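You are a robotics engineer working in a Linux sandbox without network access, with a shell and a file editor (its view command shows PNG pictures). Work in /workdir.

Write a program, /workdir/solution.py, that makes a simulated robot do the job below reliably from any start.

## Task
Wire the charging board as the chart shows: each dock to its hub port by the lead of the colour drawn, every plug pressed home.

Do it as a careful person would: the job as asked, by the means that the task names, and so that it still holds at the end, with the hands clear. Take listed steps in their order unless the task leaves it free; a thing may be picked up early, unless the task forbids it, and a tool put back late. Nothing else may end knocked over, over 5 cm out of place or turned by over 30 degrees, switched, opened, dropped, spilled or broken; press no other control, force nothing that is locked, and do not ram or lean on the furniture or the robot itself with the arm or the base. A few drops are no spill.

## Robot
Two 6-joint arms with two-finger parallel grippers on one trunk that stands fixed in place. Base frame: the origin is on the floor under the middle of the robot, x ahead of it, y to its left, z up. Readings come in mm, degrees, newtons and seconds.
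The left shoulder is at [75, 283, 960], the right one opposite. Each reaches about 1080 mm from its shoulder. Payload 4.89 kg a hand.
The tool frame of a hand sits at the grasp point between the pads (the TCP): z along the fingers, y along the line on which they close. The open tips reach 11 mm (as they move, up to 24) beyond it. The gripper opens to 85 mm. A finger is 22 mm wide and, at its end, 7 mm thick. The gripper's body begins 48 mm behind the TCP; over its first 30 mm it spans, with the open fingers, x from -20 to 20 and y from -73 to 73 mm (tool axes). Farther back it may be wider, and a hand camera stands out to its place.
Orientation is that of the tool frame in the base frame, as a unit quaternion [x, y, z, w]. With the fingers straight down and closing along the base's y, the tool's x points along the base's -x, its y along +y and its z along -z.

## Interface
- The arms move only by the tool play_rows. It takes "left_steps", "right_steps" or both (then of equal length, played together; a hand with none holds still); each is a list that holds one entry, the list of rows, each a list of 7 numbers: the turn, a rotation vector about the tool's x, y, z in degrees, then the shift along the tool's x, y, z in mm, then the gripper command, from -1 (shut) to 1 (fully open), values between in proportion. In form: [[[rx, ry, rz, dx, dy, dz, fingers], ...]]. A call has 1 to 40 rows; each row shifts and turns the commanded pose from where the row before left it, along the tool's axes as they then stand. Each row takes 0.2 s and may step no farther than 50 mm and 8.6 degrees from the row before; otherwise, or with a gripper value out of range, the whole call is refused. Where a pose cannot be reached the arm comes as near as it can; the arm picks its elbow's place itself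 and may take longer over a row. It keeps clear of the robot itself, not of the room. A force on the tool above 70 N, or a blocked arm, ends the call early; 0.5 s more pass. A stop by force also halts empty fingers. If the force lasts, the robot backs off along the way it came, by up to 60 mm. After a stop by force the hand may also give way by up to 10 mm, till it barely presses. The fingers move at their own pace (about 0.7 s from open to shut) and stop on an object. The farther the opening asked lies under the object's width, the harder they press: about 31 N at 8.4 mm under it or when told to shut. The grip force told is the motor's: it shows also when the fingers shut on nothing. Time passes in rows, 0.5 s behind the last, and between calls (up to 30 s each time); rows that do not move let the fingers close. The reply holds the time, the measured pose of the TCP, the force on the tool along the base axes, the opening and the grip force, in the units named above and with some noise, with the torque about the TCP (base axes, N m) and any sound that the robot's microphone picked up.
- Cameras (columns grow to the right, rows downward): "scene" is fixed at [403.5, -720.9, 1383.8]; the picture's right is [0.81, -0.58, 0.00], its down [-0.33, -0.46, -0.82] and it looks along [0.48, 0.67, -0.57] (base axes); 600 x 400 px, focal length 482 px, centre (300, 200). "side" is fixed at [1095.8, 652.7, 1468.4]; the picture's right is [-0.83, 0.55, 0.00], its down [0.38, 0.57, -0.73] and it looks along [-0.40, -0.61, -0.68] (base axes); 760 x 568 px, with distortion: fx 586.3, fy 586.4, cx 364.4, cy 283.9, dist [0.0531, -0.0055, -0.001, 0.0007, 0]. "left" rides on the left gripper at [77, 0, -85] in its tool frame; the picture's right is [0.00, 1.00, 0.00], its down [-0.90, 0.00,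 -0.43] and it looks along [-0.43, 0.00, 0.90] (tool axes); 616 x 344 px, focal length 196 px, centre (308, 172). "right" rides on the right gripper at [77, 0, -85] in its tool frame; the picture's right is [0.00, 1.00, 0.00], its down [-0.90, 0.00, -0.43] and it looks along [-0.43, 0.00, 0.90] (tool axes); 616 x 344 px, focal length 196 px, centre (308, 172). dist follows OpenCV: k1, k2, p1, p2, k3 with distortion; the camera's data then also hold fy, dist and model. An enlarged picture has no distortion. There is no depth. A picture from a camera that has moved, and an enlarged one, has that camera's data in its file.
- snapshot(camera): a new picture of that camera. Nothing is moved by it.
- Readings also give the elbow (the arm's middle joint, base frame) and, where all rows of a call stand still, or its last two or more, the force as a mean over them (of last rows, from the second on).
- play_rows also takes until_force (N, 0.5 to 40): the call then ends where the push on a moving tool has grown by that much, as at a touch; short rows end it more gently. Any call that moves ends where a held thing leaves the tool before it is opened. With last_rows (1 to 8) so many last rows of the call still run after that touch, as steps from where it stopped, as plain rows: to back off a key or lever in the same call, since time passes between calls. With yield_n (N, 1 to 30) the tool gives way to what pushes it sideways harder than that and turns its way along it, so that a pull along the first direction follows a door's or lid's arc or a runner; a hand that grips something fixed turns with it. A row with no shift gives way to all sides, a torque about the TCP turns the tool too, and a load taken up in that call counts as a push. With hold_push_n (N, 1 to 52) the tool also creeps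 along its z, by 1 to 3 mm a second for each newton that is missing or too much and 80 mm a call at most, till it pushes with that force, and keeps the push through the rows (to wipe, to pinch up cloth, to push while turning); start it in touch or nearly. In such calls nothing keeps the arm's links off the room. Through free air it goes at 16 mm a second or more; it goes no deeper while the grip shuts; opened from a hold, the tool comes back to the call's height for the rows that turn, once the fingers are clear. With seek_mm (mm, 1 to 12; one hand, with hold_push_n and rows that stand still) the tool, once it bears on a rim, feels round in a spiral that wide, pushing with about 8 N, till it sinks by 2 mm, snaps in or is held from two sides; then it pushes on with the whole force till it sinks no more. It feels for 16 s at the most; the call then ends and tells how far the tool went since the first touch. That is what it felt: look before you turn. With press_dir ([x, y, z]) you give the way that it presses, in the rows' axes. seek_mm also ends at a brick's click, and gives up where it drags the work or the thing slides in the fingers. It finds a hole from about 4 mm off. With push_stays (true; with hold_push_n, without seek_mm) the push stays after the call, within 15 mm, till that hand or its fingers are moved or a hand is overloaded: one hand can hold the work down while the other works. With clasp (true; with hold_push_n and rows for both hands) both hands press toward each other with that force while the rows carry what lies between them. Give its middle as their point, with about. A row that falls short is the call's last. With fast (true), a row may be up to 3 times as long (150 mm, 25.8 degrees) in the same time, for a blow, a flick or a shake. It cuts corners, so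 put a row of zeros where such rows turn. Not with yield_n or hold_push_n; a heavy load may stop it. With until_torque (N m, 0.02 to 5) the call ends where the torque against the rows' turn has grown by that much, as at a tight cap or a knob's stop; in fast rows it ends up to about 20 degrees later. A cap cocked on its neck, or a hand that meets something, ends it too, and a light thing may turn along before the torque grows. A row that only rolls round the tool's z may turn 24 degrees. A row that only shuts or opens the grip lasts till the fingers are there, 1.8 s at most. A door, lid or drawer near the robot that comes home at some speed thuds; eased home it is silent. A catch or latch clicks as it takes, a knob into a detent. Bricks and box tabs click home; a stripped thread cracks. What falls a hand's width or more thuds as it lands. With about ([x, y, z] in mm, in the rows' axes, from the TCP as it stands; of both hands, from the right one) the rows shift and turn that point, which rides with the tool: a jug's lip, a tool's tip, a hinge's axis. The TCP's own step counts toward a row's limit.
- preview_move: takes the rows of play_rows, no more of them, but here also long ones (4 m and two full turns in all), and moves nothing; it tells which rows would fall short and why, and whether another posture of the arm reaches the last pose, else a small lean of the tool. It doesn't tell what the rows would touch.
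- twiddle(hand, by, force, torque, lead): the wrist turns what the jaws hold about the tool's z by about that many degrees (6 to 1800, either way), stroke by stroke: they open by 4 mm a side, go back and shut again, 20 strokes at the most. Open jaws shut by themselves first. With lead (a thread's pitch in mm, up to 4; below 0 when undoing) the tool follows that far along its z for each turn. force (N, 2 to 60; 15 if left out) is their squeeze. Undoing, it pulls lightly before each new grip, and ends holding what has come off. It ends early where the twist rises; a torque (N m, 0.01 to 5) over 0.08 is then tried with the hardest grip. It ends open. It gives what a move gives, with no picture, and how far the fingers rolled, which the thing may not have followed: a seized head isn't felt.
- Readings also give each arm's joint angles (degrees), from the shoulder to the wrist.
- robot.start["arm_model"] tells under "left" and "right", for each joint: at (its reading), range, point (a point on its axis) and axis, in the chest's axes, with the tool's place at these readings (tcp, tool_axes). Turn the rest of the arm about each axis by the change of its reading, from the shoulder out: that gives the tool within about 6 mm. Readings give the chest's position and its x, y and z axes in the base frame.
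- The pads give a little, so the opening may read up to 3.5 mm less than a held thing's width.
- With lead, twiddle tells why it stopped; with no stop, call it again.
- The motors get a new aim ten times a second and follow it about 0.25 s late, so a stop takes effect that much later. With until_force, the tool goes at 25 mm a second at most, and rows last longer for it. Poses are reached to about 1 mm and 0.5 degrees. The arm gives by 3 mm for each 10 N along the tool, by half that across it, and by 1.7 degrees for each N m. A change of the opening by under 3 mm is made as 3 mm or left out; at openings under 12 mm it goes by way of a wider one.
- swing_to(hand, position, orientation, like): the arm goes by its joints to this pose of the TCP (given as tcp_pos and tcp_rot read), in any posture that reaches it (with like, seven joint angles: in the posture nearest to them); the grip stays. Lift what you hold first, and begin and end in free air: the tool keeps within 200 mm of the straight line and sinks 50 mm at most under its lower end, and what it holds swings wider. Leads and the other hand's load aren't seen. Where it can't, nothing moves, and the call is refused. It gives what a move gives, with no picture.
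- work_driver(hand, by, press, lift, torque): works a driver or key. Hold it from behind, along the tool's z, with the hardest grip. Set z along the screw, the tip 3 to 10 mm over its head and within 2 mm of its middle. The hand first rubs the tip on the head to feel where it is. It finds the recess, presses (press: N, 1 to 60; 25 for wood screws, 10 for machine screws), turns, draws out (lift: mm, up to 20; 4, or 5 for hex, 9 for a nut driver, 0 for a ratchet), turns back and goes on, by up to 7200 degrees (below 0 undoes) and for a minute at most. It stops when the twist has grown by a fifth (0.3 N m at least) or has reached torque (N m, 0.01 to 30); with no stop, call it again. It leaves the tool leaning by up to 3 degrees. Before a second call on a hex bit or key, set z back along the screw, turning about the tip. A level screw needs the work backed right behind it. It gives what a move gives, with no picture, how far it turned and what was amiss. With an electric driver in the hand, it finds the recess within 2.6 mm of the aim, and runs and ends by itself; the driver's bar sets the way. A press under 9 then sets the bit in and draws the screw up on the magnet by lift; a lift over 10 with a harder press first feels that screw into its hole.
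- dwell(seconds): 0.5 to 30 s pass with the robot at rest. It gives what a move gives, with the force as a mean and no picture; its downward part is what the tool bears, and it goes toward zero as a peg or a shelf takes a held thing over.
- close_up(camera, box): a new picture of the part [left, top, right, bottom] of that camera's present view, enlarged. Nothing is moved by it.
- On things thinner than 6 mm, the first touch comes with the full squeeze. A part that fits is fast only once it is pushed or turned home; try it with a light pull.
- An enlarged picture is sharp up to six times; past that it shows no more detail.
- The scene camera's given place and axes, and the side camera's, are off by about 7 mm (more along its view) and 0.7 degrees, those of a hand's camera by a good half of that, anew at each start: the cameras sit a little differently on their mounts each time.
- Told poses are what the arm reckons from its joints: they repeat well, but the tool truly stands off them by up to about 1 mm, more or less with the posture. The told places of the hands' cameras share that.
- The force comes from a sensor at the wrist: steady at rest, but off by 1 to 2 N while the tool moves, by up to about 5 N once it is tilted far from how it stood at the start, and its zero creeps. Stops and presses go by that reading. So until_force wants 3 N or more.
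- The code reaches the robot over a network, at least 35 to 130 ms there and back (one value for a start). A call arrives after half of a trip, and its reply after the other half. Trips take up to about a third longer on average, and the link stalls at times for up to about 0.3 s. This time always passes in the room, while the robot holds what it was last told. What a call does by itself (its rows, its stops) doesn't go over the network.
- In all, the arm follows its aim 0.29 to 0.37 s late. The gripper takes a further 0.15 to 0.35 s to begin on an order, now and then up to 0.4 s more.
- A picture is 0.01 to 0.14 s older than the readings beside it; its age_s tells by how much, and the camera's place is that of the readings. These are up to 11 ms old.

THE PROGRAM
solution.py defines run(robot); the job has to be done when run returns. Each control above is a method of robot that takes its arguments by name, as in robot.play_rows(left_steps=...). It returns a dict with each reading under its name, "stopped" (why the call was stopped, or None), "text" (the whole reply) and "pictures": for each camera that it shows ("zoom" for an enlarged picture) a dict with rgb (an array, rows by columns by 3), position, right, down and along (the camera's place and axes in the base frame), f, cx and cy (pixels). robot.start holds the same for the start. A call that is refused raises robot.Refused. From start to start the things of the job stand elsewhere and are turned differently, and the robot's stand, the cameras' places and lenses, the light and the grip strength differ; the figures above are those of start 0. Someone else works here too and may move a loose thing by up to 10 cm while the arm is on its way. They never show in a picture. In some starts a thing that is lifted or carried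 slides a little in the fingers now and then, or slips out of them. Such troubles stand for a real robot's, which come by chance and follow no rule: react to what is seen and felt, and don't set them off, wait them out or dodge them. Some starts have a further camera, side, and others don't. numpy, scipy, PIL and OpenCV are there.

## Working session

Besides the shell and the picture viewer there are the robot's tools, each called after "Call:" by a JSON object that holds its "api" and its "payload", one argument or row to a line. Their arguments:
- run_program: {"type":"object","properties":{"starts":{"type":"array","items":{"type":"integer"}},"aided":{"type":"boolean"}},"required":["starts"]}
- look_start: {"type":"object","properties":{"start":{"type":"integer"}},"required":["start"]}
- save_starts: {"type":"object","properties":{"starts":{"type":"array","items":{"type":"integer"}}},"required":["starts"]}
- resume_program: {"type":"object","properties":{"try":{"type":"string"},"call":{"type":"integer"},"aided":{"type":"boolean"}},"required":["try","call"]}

Start 0 reads:
time: 0.0
left_tcp_pos: [681.5, 354.8, 1012.8]
left_tcp_rot: [0.0, 1.0, 0.0, 0.0]
left_wrist_force: [0.0, 0.0, 0.0]
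left_ft_torque: [0.0, 0.0, 0.0]
left_opening: 85.1
left_gripper_force: 0.0
left_joint angles: [-6.4, 18.3, 0.0, 87.8, 106.1, 90.0, -6.4]
left_elbow: [194.0, 427.9, 1363.1]
right_tcp_pos: [522.3, -203.6, 1010.4]
right_tcp_rot: [0.0, 1.0, 0.0, 0.0]
right_wrist_force: [0.0, 0.0, 0.0]
right_ft_torque: [0.0, 0.0, 0.0]
right_opening: 85.1
right_gripper_force: 0.1
right_joint angles: [9.9, 3.2, 0.0, 106.5, 109.7, 90.0, 9.9]
right_elbow: [81.9, -409.1, 1384.0]
chest position: [-0.1, -0.0, 959.8]
chest axes: [[1.0, -0.0002, 0.0], [0.0002, 1.0, 0.0], [0.0, 0.0, 1.0]]
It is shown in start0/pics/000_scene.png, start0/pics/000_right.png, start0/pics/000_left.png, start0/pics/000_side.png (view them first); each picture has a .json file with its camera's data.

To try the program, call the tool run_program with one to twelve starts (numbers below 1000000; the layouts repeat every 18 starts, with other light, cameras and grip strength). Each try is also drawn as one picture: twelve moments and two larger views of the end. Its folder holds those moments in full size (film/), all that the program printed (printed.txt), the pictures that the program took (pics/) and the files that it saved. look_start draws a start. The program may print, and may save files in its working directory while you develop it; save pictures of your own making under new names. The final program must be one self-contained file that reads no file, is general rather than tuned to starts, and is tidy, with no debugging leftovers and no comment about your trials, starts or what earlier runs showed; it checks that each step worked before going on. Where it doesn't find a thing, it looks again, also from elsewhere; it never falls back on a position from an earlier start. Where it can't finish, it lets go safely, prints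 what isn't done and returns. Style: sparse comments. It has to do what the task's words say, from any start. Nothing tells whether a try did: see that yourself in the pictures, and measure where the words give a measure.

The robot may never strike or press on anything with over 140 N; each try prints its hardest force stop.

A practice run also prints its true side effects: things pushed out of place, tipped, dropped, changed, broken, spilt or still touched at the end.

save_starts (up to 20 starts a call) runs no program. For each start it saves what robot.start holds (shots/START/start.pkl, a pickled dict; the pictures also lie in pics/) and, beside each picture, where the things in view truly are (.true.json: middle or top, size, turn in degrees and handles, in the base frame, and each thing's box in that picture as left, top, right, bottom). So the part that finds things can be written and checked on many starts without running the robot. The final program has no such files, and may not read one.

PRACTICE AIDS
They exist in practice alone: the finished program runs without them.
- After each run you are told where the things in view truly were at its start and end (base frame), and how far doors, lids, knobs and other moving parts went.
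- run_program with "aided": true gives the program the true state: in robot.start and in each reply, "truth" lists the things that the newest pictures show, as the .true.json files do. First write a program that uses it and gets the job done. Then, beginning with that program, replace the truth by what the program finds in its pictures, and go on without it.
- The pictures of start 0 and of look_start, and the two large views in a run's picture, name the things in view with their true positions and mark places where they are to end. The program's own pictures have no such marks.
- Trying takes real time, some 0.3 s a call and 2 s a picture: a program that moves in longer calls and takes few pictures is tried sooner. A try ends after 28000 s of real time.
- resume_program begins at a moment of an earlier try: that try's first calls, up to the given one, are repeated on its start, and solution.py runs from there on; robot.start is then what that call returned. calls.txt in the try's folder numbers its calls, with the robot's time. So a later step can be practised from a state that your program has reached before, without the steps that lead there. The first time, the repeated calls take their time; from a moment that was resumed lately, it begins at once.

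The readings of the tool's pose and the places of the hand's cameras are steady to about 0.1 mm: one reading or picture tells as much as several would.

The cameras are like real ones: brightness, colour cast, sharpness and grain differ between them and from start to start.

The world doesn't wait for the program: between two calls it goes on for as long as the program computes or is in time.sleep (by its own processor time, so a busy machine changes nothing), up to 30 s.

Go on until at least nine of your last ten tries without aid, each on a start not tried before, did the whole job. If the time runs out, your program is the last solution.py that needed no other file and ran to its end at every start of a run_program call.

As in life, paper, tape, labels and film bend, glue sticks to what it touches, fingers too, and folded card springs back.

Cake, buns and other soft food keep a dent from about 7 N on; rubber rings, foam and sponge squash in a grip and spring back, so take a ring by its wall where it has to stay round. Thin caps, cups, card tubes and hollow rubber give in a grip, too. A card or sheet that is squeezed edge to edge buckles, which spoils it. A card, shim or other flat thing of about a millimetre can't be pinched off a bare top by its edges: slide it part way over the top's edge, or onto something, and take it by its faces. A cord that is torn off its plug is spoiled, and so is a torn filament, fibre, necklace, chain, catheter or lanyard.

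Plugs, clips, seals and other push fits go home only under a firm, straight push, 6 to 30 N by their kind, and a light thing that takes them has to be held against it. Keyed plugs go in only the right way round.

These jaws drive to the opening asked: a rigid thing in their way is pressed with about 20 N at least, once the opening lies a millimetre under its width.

```bash
cd /workdir; ls -laR . | head -50; for f in start0/pics/*.json; do echo $f; cat $f; echo; done; nproc; free -g; python3 -c "import cv2, scipy, numpy; print(cv2.__version__, scipy.__version__, numpy.__version__)"
```

```text
.:
total 16
drwxr-xr-x  4 agent agent 4096 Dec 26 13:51 .
drwxr-xr-x 22 root  root  4096 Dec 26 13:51 ..
drwxr-xr-x  2 agent agent 4096 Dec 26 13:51 pics
drwxr-xr-x  3 agent agent 4096 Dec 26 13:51 start0

./pics:
total 8
drwxr-xr-x 2 agent agent 4096 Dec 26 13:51 .
drwxr-xr-x 4 agent agent 4096 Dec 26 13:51 ..

./start0:
total 12
drwxr-xr-x 3 agent agent 4096 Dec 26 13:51 .
drwxr-xr-x 4 agent agent 4096 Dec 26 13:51 ..
drwxr-xr-x 2 agent agent 4096 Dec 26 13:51 pics

./start0/pics:
total 1532
drwxr-xr-x 2 agent agent   4096 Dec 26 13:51 .
drwxr-xr-x 3 agent agent   4096 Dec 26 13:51 ..
-rw-r--r-- 1 agent agent    195 Jan  1  1970 000_left.json
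-rw-r--r-- 1 agent agent 312791 Jan  1  1970 000_left.png
-rw-r--r-- 1 agent agent    196 Jan  1  1970 000_right.json
-rw-r--r-- 1 agent agent 292598 Jan  1  1970 000_right.png
-rw-r--r-- 1 agent agent    197 Jan  1  1970 000_scene.json
-rw-r--r-- 1 agent agent 389663 Jan  1  1970 000_scene.png
-rw-r--r-- 1 agent agent    274 Jan  1  1970 000_side.json
-rw-r--r-- 1 agent agent 536759 Jan  1  1970 000_side.png
start0/pics/000_left.json
{"position": [604.0, 355.6, 1097.1], "right": [0.0011, 1.0, -0.0003], "down": [0.9028, -0.0009, 0.4301], "along": [0.4301, -0.0007, -0.9028], "f": 196.3, "cx": 308.0, "cy": 172.0, "age_s": 0.044}
start0/pics/000_right.json
{"position": [445.9, -203.4, 1095.4], "right": [0.0004, 1.0, -0.0002], "down": [0.9027, -0.0002, 0.4302], "along": [0.4302, -0.0003, -0.9027], "f": 196.3, "cx": 308.0, "cy": 172.0, "age_s": 0.022}
start0/pics/000_scene.json
{"position": [403.5, -720.9, 1383.8], "right": [0.8137, -0.5813, 0.0], "down": [-0.3318, -0.4645, -0.8211], "along": [0.4773, 0.6681, -0.5708], "f": 482.4, "cx": 300.0, "cy": 200.0, "age_s": 0.077}
start0/pics/000_side.json
{"position": [1095.8, 652.7, 1468.4], "right": [-0.8337, 0.5522, 0.0], "down": [0.3756, 0.5672, -0.733], "along": [-0.4047, -0.6111, -0.6803], "f": 586.3, "cx": 364.4, "cy": 283.9, "fy": 586.4, "dist": [0.0531, -0.0055, -0.001, 0.0007, 0], "model": "radial", "age_s": 0.079}
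2
               total        used        free      shared  buff/cache   available
Mem:               3           0           3           0           0           3
Swap:              0           0           0
4.12.0 1.16.1 2.3.5
```

View /workdir/start0/pics/000_scene.png

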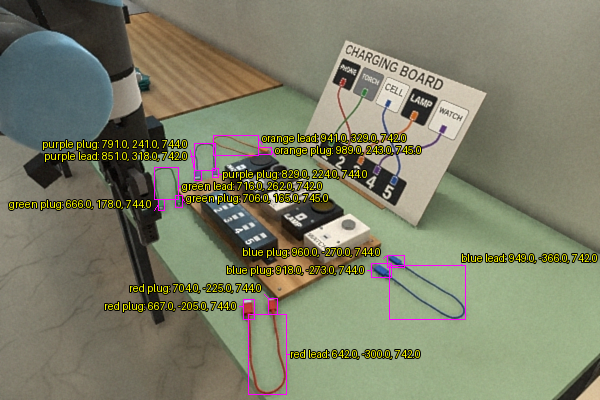

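View /workdir/start0/pics/000_right.png

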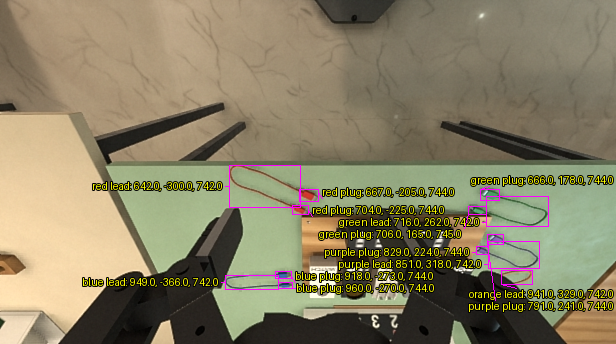

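View /workdir/start0/pics/000_left.png

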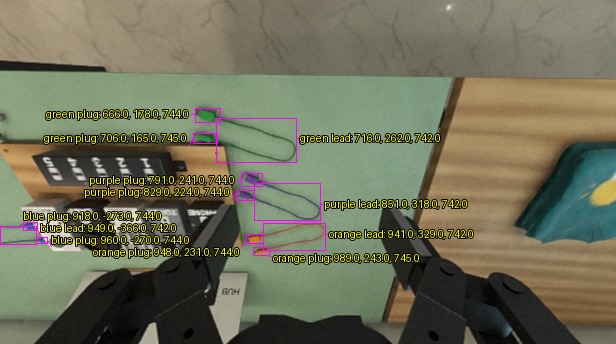

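View /workdir/start0/pics/000_side.png

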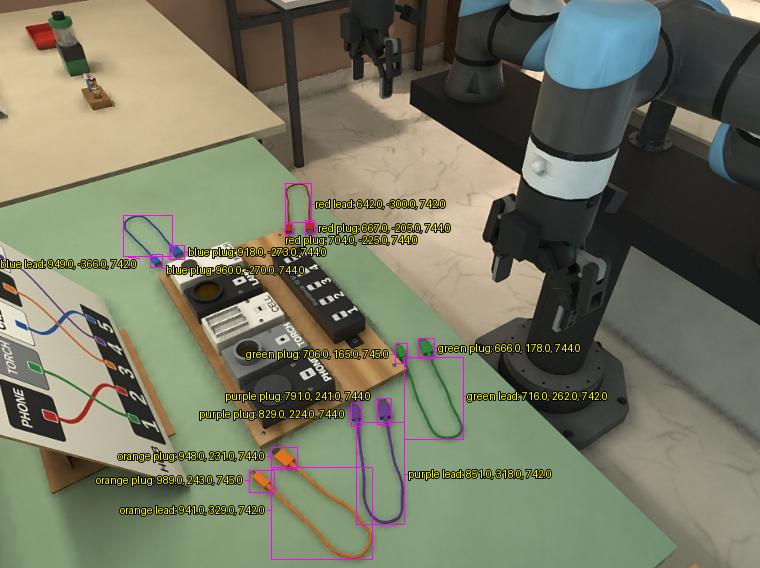

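Call:
{"api": "save_starts", "payload": {
  "starts": [0,1,2,3,4,5,6,7,8,9,10,11,12,13,14,15,16,17]
}}

```text
shots/0: start.pkl, pics/000_scene.true.json, pics/000_right.true.json, pics/000_left.true.json, pics/000_side.true.json
shots/1: start.pkl, pics/000_scene.true.json, pics/000_right.true.json, pics/000_left.true.json, pics/000_side.true.json
shots/2: start.pkl, pics/000_scene.true.json, pics/000_right.true.json, pics/000_left.true.json, pics/000_side.true.json
shots/3: start.pkl, pics/000_scene.true.json, pics/000_right.true.json, pics/000_left.true.json, pics/000_side.true.json
shots/4: start.pkl, pics/000_scene.true.json, pics/000_right.true.json, pics/000_left.true.json, pics/000_side.true.json
shots/5: start.pkl, pics/000_scene.true.json, pics/000_right.true.json, pics/000_left.true.json, pics/000_side.true.json
shots/6: start.pkl, pics/000_scene.true.json, pics/000_right.true.json, pics/000_left.true.json, pics/000_side.true.json
shots/7: start.pkl, pics/000_scene.true.json, pics/000_right.true.json, pics/000_left.true.json, pics/000_side.true.json
shots/8: start.pkl, pics/000_scene.true.json, pics/000_right.true.json, pics/000_left.true.json, pics/000_side.true.json
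shots/9: start.pkl, pics/000_scene.true.json, pics/000_right.true.json, pics/000_left.true.json, pics/000_side.true.json
shots/10: start.pkl, pics/000_scene.true.json, pics/000_right.true.json, pics/000_left.true.json, pics/000_side.true.json
shots/11: start.pkl, pics/000_scene.true.json, pics/000_right.true.json, pics/000_left.true.json, pics/000_side.true.json
shots/12: start.pkl, pics/000_scene.true.json, pics/000_right.true.json, pics/000_left.true.json, pics/000_side.true.json
shots/13: start.pkl, pics/000_scene.true.json, pics/000_right.true.json, pics/000_left.true.json, pics/000_side.true.json
shots/14: start.pkl, pics/000_scene.true.json, pics/000_right.true.json, pics/000_left.true.json, pics/000_side.true.json
shots/15: start.pkl, pics/000_scene.true.json, pics/000_right.true.json, pics/000_left.true.json, pics/000_side.true.json
shots/16: start.pkl, pics/000_scene.true.json, pics/000_right.true.json, pics/000_left.true.json, pics/000_side.true.json
shots/17: start.pkl, pics/000_scene.true.json, pics/000_right.true.json, pics/000_left.true.json, pics/000_side.true.json
```

```bash
cd /workdir; ls shots/0 shots/0/pics; cat shots/0/pics/000_scene.true.json; echo; python3 -c "
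import pickle
s=pickle.load(open('shots/0/start.pkl','rb'))
for k,v in s.items():
    if k=='pictures':
        for c,p in v.items(): print(c,{a:(b if a!='rgb' else b.shape) for a,b in p.items()})
    else: print(k,v)
"
```

```text
shots/0:
pics
start.pkl

shots/0/pics:
000_left.json
000_left.png
000_left.true.json
000_right.json
000_right.png
000_right.true.json
000_scene.json
000_scene.png
000_scene.true.json
000_side.json
000_side.png
000_side.true.json
{"time_s": 0.0, "things": [{"name": "red lead", "centre": [642.0, -300.0, 742.0], "corners": [[696.0, -240.0, 744.0], [658.0, -222.0, 744.0], [601.0, -350.0, 742.0], [630.0, -361.0, 742.0]], "top_z": 744.0, "box": [248, 314, 286, 394]}, {"name": "red plug", "centre": [667.0, -205.0, 744.0], "size": [17.0, 9.0, 42.0], "yaw": -27.0, "tilt": 90, "foot_top_z": [740.0, 749.0], "box": [243, 299, 254, 319]}, {"name": "red plug", "centre": [704.0, -225.0, 744.0], "size": [13.0, 8.0, 38.0], "yaw": -27.0, "tilt": 90, "foot_top_z": [740.0, 748.0], "box": [268, 298, 277, 314]}, {"name": "green lead", "centre": [716.0, 262.0, 742.0], "corners": [[749.0, 317.0, 742.0], [717.0, 327.0, 742.0], [672.0, 196.0, 744.0], [712.0, 183.0, 745.0]], "top_z": 745.0, "box": [154, 167, 178, 199]}, {"name": "green plug", "centre": [666.0, 178.0, 744.0], "size": [17.0, 9.0, 42.0], "yaw": 162.0, "tilt": 90, "foot_top_z": [740.0, 749.0], "box": [158, 199, 164, 210]}, {"name": "green plug", "centre": [706.0, 165.0, 745.0], "size": [11.0, 10.0, 42.0], "yaw": 162.0, "tilt": 90, "foot_top_z": [740.0, 750.0], "box": [175, 195, 182, 207]}, {"name": "blue lead", "centre": [949.0, -366.0, 742.0], "corners": [[971.0, -423.0, 742.0], [961.0, -286.0, 744.0], [920.0, -292.0, 744.0], [942.0, -430.0, 742.0]], "top_z": 744.0, "box": [389, 265, 465, 319]}, {"name":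 "blue plug", "centre": [918.0, -273.0, 744.0], "size": [17.0, 9.0, 42.0], "yaw": 6.0, "tilt": 90, "foot_top_z": [740.0, 749.0], "box": [371, 263, 391, 277]}, {"name": "blue plug", "centre": [960.0, -270.0, 744.0], "size": [13.0, 8.0, 38.0], "yaw": 6.0, "tilt": 90, "foot_top_z": [740.0, 748.0], "box": [387, 255, 404, 267]}, {"name": "orange lead", "centre": [941.0, 329.0, 742.0], "corners": [[983.0, 262.0, 745.0], [939.0, 391.0, 742.0], [908.0, 381.0, 742.0], [943.0, 249.0, 744.0]], "top_z": 745.0, "box": [213, 135, 258, 155]}, {"name": "orange plug", "centre": [948.0, 231.0, 744.0], "size": [17.0, 9.0, 42.0], "yaw": -163.0, "tilt": 90, "foot_top_z": [740.0, 749.0]}, {"name": "orange plug", "centre": [989.0, 243.0, 745.0], "size": [11.0, 10.0, 42.0], "yaw": -163.0, "tilt": 90, "foot_top_z": [740.0, 750.0], "box": [258, 147, 271, 154]}, {"name": "purple lead", "centre": [851.0, 318.0, 742.0], "corners": [[892.0, 364.0, 742.0], [862.0, 380.0, 742.0], [799.0, 258.0, 744.0], [836.0, 239.0, 744.0]], "top_z": 744.0, "box": [194, 143, 215, 170]}, {"name": "purple plug", "centre": [791.0, 241.0, 744.0], "size": [17.0, 9.0, 42.0], "yaw": 155.0, "tilt": 90, "foot_top_z": [740.0, 749.0], "box": [194, 170, 201, 180]}, {"name": "purple plug", "centre": [829.0, 224.0, 744.0], "size": [13.0, 8.0, 38.0], "yaw": 155.0, "tilt": 90, "foot_top_z": [740.0, 748.0], "box": [212, 168, 218, 177]}]}
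stopped None
text time: 0.0
left_tcp_pos: [681.5, 354.8, 1012.8]
left_tcp_rot: [0.0, 1.0, 0.0, 0.0]
left_wrist_force: [0.0, 0.0, 0.0]
left_ft_torque: [0.0, 0.0, 0.0]
left_opening: 85.1
left_gripper_force: 0.0
left_joint angles: [-6.4, 18.3, 0.0, 87.8, 106.1, 90.0, -6.4]
left_elbow: [194.0, 427.9, 1363.1]
right_tcp_pos: [522.3, -203.6, 1010.4]
right_tcp_rot: [0.0, 1.0, 0.0, 0.0]
right_wrist_force: [0.0, 0.0, 0.0]
right_ft_torque: [0.0, 0.0, 0.0]
right_opening: 85.1
right_gripper_force: 0.1
right_joint angles: [9.9, 3.2, 0.0, 106.5, 109.7, 90.0, 9.9]
right_elbow: [81.9, -409.1, 1384.0]
chest position: [-0.1, -0.0, 959.8]
chest axes: [[1.0, -0.0002, 0.0], [0.0002, 1.0, 0.0], [0.0, 0.0, 1.0]]
time 0.0
left_tcp_pos [681.5, 354.8, 1012.8]
left_tcp_rot [0.0, 1.0, 0.0, 0.0]
left_wrist_force [0.0, 0.0, 0.0]
left_ft_torque [0.0, 0.0, 0.0]
left_opening 85.1
left_gripper_force 0.0
left_joint angles [-6.4, 18.3, 0.0, 87.8, 106.1, 90.0, -6.4]
left_elbow [194.0, 427.9, 1363.1]
right_tcp_pos [522.3, -203.6, 1010.4]
right_tcp_rot [0.0, 1.0, 0.0, 0.0]
right_wrist_force [0.0, 0.0, 0.0]
right_ft_torque [0.0, 0.0, 0.0]
right_opening 85.1
right_gripper_force 0.1
right_joint angles [9.9, 3.2, 0.0, 106.5, 109.7, 90.0, 9.9]
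right_elbow [81.9, -409.1, 1384.0]
chest position [-0.1, -0.0, 959.8]
chest axes [[1.0, -0.0002, 0.0], [0.0002, 1.0, 0.0], [0.0, 0.0, 1.0]]
scene {'position': array([ 403.5, -720.9, 1383.8]), 'right': array([ 0.8137, -0.5813,  0.    ]), 'down': array([-0.3318, -0.4645, -0.8211]), 'along': array([ 0.4773,  0.6681, -0.5708]), 'f': 482.4, 'cx': 300.0, 'cy': 200.0, 'age_s': 0.077, 'rgb': (400, 600, 3)}
right {'position': array([ 445.9, -203.4, 1095.4]), 'right': array([ 4.e-04,  1.e+00, -2.e-04]), 'down': array([ 9.027e-01, -2.000e-04,  4.302e-01]), 'along': array([ 4.302e-01, -3.000e-04, -9.027e-01]), 'f': 196.3, 'cx': 308.0, 'cy': 172.0, 'age_s': 0.022, 'rgb': (344, 616, 3)}
left {'position': array([ 604. ,  355.6, 1097.1]), 'right': array([ 1.1e-03,  1.0e+00, -3.0e-04]), 'down': array([ 9.028e-01, -9.000e-04,  4.301e-01]), 'along': array([ 4.301e-01, -7.000e-04, -9.028e-01]), 'f': 196.3, 'cx': 308.0, 'cy': 172.0, 'age_s': 0.044, 'rgb': (344, 616, 3)}
side {'position': array([1095.8,  652.7, 1468.4]), 'right': array([-0.8337,  0.5522,  0.    ]), 'down': array([ 0.3756,  0.5672, -0.733 ]), 'along': array([-0.4047, -0.6111, -0.6803]), 'f': 586.3, 'cx': 364.4, 'cy': 283.9, 'fy': 586.4, 'dist': array([ 0.0531, -0.0055, -0.001 ,  0.0007,  0.    ]), 'model': 'radial', 'age_s': 0.079, 'rgb': (568, 760, 3)}
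arm_model {'left': {'at': [-6.42, 18.33, 0.0, 87.75, 106.07, 89.99, -6.43], 'range': [[-170.0, 170.0], [-95.0, 112.0], [0.0, 0.0], [2.0, 164.0], [-66.0, 273.0], [-170.0, 170.0], [-175.0, 175.0]], 'point': [[60.0, 420.0, 0.0], [75.4, 282.9, 0.0], [75.4, 282.9, 0.0], [193.6, 428.0, 403.4], [567.9, 470.1, 294.9], [582.1, 343.9, 294.9], [681.5, 355.0, 194.8]], 'axis': [[0.0, 0.0, -1.0], [-0.1118, 0.9937, 0.0], [0.0, 0.0, 0.0], [-0.1118, 0.9937, 0.0], [0.1118, -0.9937, 0.0], [0.9937, 0.1118, -0.0002], [0.0001, 0.0003, 1.0]], 'slides': [False, False, False, False, False, False, False], 'tcp': [681.4, 355.0, 52.8], 'tool_axes': [[-1.0, 0.0003, 0.0001], [0.0003, 1.0, -0.0003], [-0.0001, -0.0003, -1.0]]}, 'right': {'at': [9.86, 3.16, 0.0, 106.5, 109.67, 90.01, 9.86], 'range': [[-170.0, 170.0], [-95.0, 112.0], [0.0, 0.0], [2.0, 164.0], [-66.0, 273.0], [-170.0, 170.0], [-175.0, 175.0]], 'point': [[60.0, -420.0, 0.0], [36.4, -284.0, 0.0], [36.4, -284.0, 0.0], [81.9, -409.1, 424.4], [445.6, -345.9, 292.5], [423.8, -220.8, 292.5], [522.4, -203.6, 192.5]], 'axis': [[0.0, 0.0, 1.0], [-0.1713, 0.9852, 0.0], [0.0, 0.0, 0.0], [-0.1713, 0.9852, 0.0], [0.1713, -0.9852, 0.0], [-0.9852, -0.1713, -0.0002], [0.0002, -0.0001, -1.0]], 'slides': [False, False, False, False, False, False, False], 'tcp': [522.4, -203.6, 50.4], 'tool_axes': [[-1.0, 0.0, -0.0002], [0.0, 1.0, -0.0001], [0.0002, -0.0001, -1.0]]}}
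```

```bash
cd /workdir; mkdir -p v; python3 -c "
import pickle,numpy as np
from PIL import Image
for name in ['scene','side','left','right']:
  for part in range(2):
    ims=[]
    for i in range(part*9,part*9+9):
        s=pickle.load(open(f'shots/{i}/start.pkl','rb'))
        p=s['pictures'].get(name)
        im=Image.fromarray(p['rgb']) if p else Image.new('RGB',(600,400))
        if part==0 or True: print(name,i,im.size,p and np.round(p['position']), p and p['f'], s['left_tcp_pos'], s['right_tcp_pos'])
        ims.append(im.resize((600,int(600*im.size[1]/im.size[0]))))
    H=max(i.size[1] for i in ims)
    M=Image.new('RGB',(1800,3*H))
    for k,im in enumerate(ims): M.paste(im,(600*(k%3),H*(k//3)))
    M.save(f'v/{name}{part}.png')
"
```

```text
scene 0 (600, 400) [ 404. -721. 1384.] 482.4 [681.5, 354.8, 1012.8] [522.3, -203.6, 1010.4]
scene 1 (600, 400) [ 480. -643. 1448.] 528.5 [571.6, 359.6, 1016.8] [596.3, -95.4, 1063.4]
scene 2 (600, 400) [ 145.  721. 1165.] 527.5 [639.9, 432.9, 1056.2] [545.2, -130.4, 1032.5]
scene 3 (600, 400) [ 560. -841. 1181.] 522.6 [586.4, 282.4, 1091.3] [534.5, -167.5, 1097.6]
scene 4 (600, 400) [  36.  624. 1143.] 507.4 [623.1, 361.3, 1016.0] [668.9, -178.1, 998.6]
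scene 5 (600, 400) [  73.  617. 1119.] 524.7 [563.1, 290.7, 1061.4] [666.1, -355.2, 1012.5]
scene 6 (600, 400) [ 176. -744. 1253.] 529.8 [610.7, 285.0, 1032.8] [564.0, -183.2, 1048.4]
scene 7 (600, 400) [ 971. -489. 1678.] 356.7 [519.6, 211.3, 1097.5] [577.3, -205.4, 1007.1]
scene 8 (600, 400) [ 237. -644. 1431.] 549.5 [528.3, 327.1, 1064.4] [535.4, -165.0, 1089.6]
scene 9 (600, 400) [ 170. -932. 1074.] 545.1 [518.2, 215.7, 1059.2] [526.0, -302.4, 1004.6]
scene 10 (600, 400) [-230. 1190. 1724.] 549.5 [653.3, 268.7, 1024.7] [531.8, -177.1, 1049.9]
scene 11 (600, 400) [ 300.  695. 1129.] 512.9 [569.9, 257.8, 1106.2] [500.0, -252.9, 1093.2]
scene 12 (600, 400) [ 211. -722. 1468.] 549.5 [538.3, 155.8, 1038.5] [538.7, -277.3, 1060.3]
scene 13 (600, 400) [ 803. -474. 1652.] 381.3 [574.7, 417.1, 1062.9] [529.1, -182.9, 1069.1]
scene 14 (600, 400) [ 333. -745. 1117.] 522.8 [539.2, 459.1, 1025.0] [555.5, -75.0, 1056.3]
scene 15 (600, 400) [ 285. -732. 1296.] 549.5 [570.2, 289.5, 1064.7] [537.7, -158.1, 1070.0]
scene 16 (600, 400) [ 284.  777. 1210.] 539.0 [501.6, 250.5, 1104.2] [621.4, -269.2, 1056.0]
scene 17 (600, 400) [ 124.  641. 1404.] 549.5 [626.4, 342.8, 1045.4] [662.5, -287.5, 1097.5]
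side 0 (760, 568) [1096.  653. 1468.] 586.3 [681.5, 354.8, 1012.8] [522.3, -203.6, 1010.4]
side 1 (760, 568) [1048.  615. 1574.] 593.4 [571.6, 359.6, 1016.8] [596.3, -95.4, 1063.4]
side 2 (760, 568) [1073. -445. 1598.] 520.1 [639.9, 432.9, 1056.2] [545.2, -130.4, 1032.5]
side 3 (760, 568) [ -23.  868. 1570.] 774.8 [586.4, 282.4, 1091.3] [534.5, -167.5, 1097.6]
side 4 (760, 568) [ 977.  772. 1878.] 751.4 [623.1, 361.3, 1016.0] [668.9, -178.1, 998.6]
side 5 (760, 568) [ 797.  935. 1703.] 774.8 [563.1, 290.7, 1061.4] [666.1, -355.2, 1012.5]
side 6 (760, 568) [ 750.  537. 1626.] 545.2 [610.7, 285.0, 1032.8] [564.0, -183.2, 1048.4]
side 7 (760, 568) [ 500.  628. 1514.] 601.7 [519.6, 211.3, 1097.5] [577.3, -205.4, 1007.1]
side 8 (760, 568) [ 524.  650. 1603.] 569.4 [528.3, 327.1, 1064.4] [535.4, -165.0, 1089.6]
side 9 (760, 568) [  251. -1104.  1660.] 774.8 [518.2, 215.7, 1059.2] [526.0, -302.4, 1004.6]
side 10 (760, 568) [ 183. -683. 1365.] 655.6 [653.3, 268.7, 1024.7] [531.8, -177.1, 1049.9]
side 11 (760, 568) [ 443. -787. 1943.] 725.2 [569.9, 257.8, 1106.2] [500.0, -252.9, 1093.2]
side 12 (760, 568) [ 742.  638. 1468.] 561.2 [538.3, 155.8, 1038.5] [538.7, -277.3, 1060.3]
side 13 (760, 568) [ 328. -745. 1188.] 765.0 [574.7, 417.1, 1062.9] [529.1, -182.9, 1069.1]
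side 14 (760, 568) [ 952.  539. 1650.] 542.5 [539.2, 459.1, 1025.0] [555.5, -75.0, 1056.3]
side 15 (760, 568) [ 974.  538. 1604.] 574.8 [570.2, 289.5, 1064.7] [537.7, -158.1, 1070.0]
side 16 (760, 568) [ 525.  967. 1724.] 774.8 [501.6, 250.5, 1104.2] [621.4, -269.2, 1056.0]
side 17 (760, 568) [ 135. -656. 1404.] 747.6 [626.4, 342.8, 1045.4] [662.5, -287.5, 1097.5]
left 0 (616, 344) [ 604.  356. 1097.] 196.3 [681.5, 354.8, 1012.8] [522.3, -203.6, 1010.4]
left 1 (616, 344) [ 494.  358. 1101.] 196.3 [571.6, 359.6, 1016.8] [596.3, -95.4, 1063.4]
left 2 (616, 344) [ 562.  433. 1141.] 196.3 [639.9, 432.9, 1056.2] [545.2, -130.4, 1032.5]
left 3 (616, 344) [ 509.  283. 1175.] 196.3 [586.4, 282.4, 1091.3] [534.5, -167.5, 1097.6]
left 4 (616, 344) [ 545.  362. 1100.] 196.3 [623.1, 361.3, 1016.0] [668.9, -178.1, 998.6]
left 5 (616, 344) [ 487.  290. 1146.] 196.3 [563.1, 290.7, 1061.4] [666.1, -355.2, 1012.5]
left 6 (616, 344) [ 533.  286. 1117.] 196.3 [610.7, 285.0, 1032.8] [564.0, -183.2, 1048.4]
left 7 (616, 344) [ 441.  212. 1182.] 196.3 [519.6, 211.3, 1097.5] [577.3, -205.4, 1007.1]
left 8 (616, 344) [ 451.  328. 1148.] 196.3 [528.3, 327.1, 1064.4] [535.4, -165.0, 1089.6]
left 9 (616, 344) [ 441.  217. 1143.] 196.3 [518.2, 215.7, 1059.2] [526.0, -302.4, 1004.6]
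left 10 (616, 344) [ 576.  270. 1108.] 196.3 [653.3, 268.7, 1024.7] [531.8, -177.1, 1049.9]
left 11 (616, 344) [ 493.  257. 1190.] 196.3 [569.9, 257.8, 1106.2] [500.0, -252.9, 1093.2]
left 12 (616, 344) [ 462.  157. 1123.] 196.3 [538.3, 155.8, 1038.5] [538.7, -277.3, 1060.3]
left 13 (616, 344) [ 498.  416. 1147.] 196.3 [574.7, 417.1, 1062.9] [529.1, -182.9, 1069.1]
left 14 (616, 344) [ 463.  460. 1109.] 196.3 [539.2, 459.1, 1025.0] [555.5, -75.0, 1056.3]
left 15 (616, 344) [ 493.  288. 1149.] 196.3 [570.2, 289.5, 1064.7] [537.7, -158.1, 1070.0]
left 16 (616, 344) [ 424.  250. 1189.] 196.3 [501.6, 250.5, 1104.2] [621.4, -269.2, 1056.0]
left 17 (616, 344) [ 551.  343. 1130.] 196.3 [626.4, 342.8, 1045.4] [662.5, -287.5, 1097.5]
right 0 (616, 344) [ 446. -203. 1095.] 196.3 [681.5, 354.8, 1012.8] [522.3, -203.6, 1010.4]
right 1 (616, 344) [ 519.  -95. 1148.] 196.3 [571.6, 359.6, 1016.8] [596.3, -95.4, 1063.4]
right 2 (616, 344) [ 468. -130. 1117.] 196.3 [639.9, 432.9, 1056.2] [545.2, -130.4, 1032.5]
right 3 (616, 344) [ 458. -168. 1182.] 196.3 [586.4, 282.4, 1091.3] [534.5, -167.5, 1097.6]
right 4 (616, 344) [ 592. -178. 1083.] 196.3 [623.1, 361.3, 1016.0] [668.9, -178.1, 998.6]
right 5 (616, 344) [ 589. -355. 1097.] 196.3 [563.1, 290.7, 1061.4] [666.1, -355.2, 1012.5]
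right 6 (616, 344) [ 488. -183. 1134.] 196.3 [610.7, 285.0, 1032.8] [564.0, -183.2, 1048.4]
right 7 (616, 344) [ 501. -205. 1092.] 196.3 [519.6, 211.3, 1097.5] [577.3, -205.4, 1007.1]
right 8 (616, 344) [ 459. -165. 1174.] 196.3 [528.3, 327.1, 1064.4] [535.4, -165.0, 1089.6]
right 9 (616, 344) [ 450. -303. 1090.] 196.3 [518.2, 215.7, 1059.2] [526.0, -302.4, 1004.6]
right 10 (616, 344) [ 456. -177. 1135.] 196.3 [653.3, 268.7, 1024.7] [531.8, -177.1, 1049.9]
right 11 (616, 344) [ 423. -252. 1178.] 196.3 [569.9, 257.8, 1106.2] [500.0, -252.9, 1093.2]
right 12 (616, 344) [ 462. -278. 1145.] 196.3 [538.3, 155.8, 1038.5] [538.7, -277.3, 1060.3]
right 13 (616, 344) [ 452. -183. 1154.] 196.3 [574.7, 417.1, 1062.9] [529.1, -182.9, 1069.1]
right 14 (616, 344) [ 479.  -75. 1141.] 196.3 [539.2, 459.1, 1025.0] [555.5, -75.0, 1056.3]
right 15 (616, 344) [ 460. -158. 1155.] 196.3 [570.2, 289.5, 1064.7] [537.7, -158.1, 1070.0]
right 16 (616, 344) [ 545. -269. 1141.] 196.3 [501.6, 250.5, 1104.2] [621.4, -269.2, 1056.0]
right 17 (616, 344) [ 591. -288. 1171.] 196.3 [626.4, 342.8, 1045.4] [662.5, -287.5, 1097.5]
```

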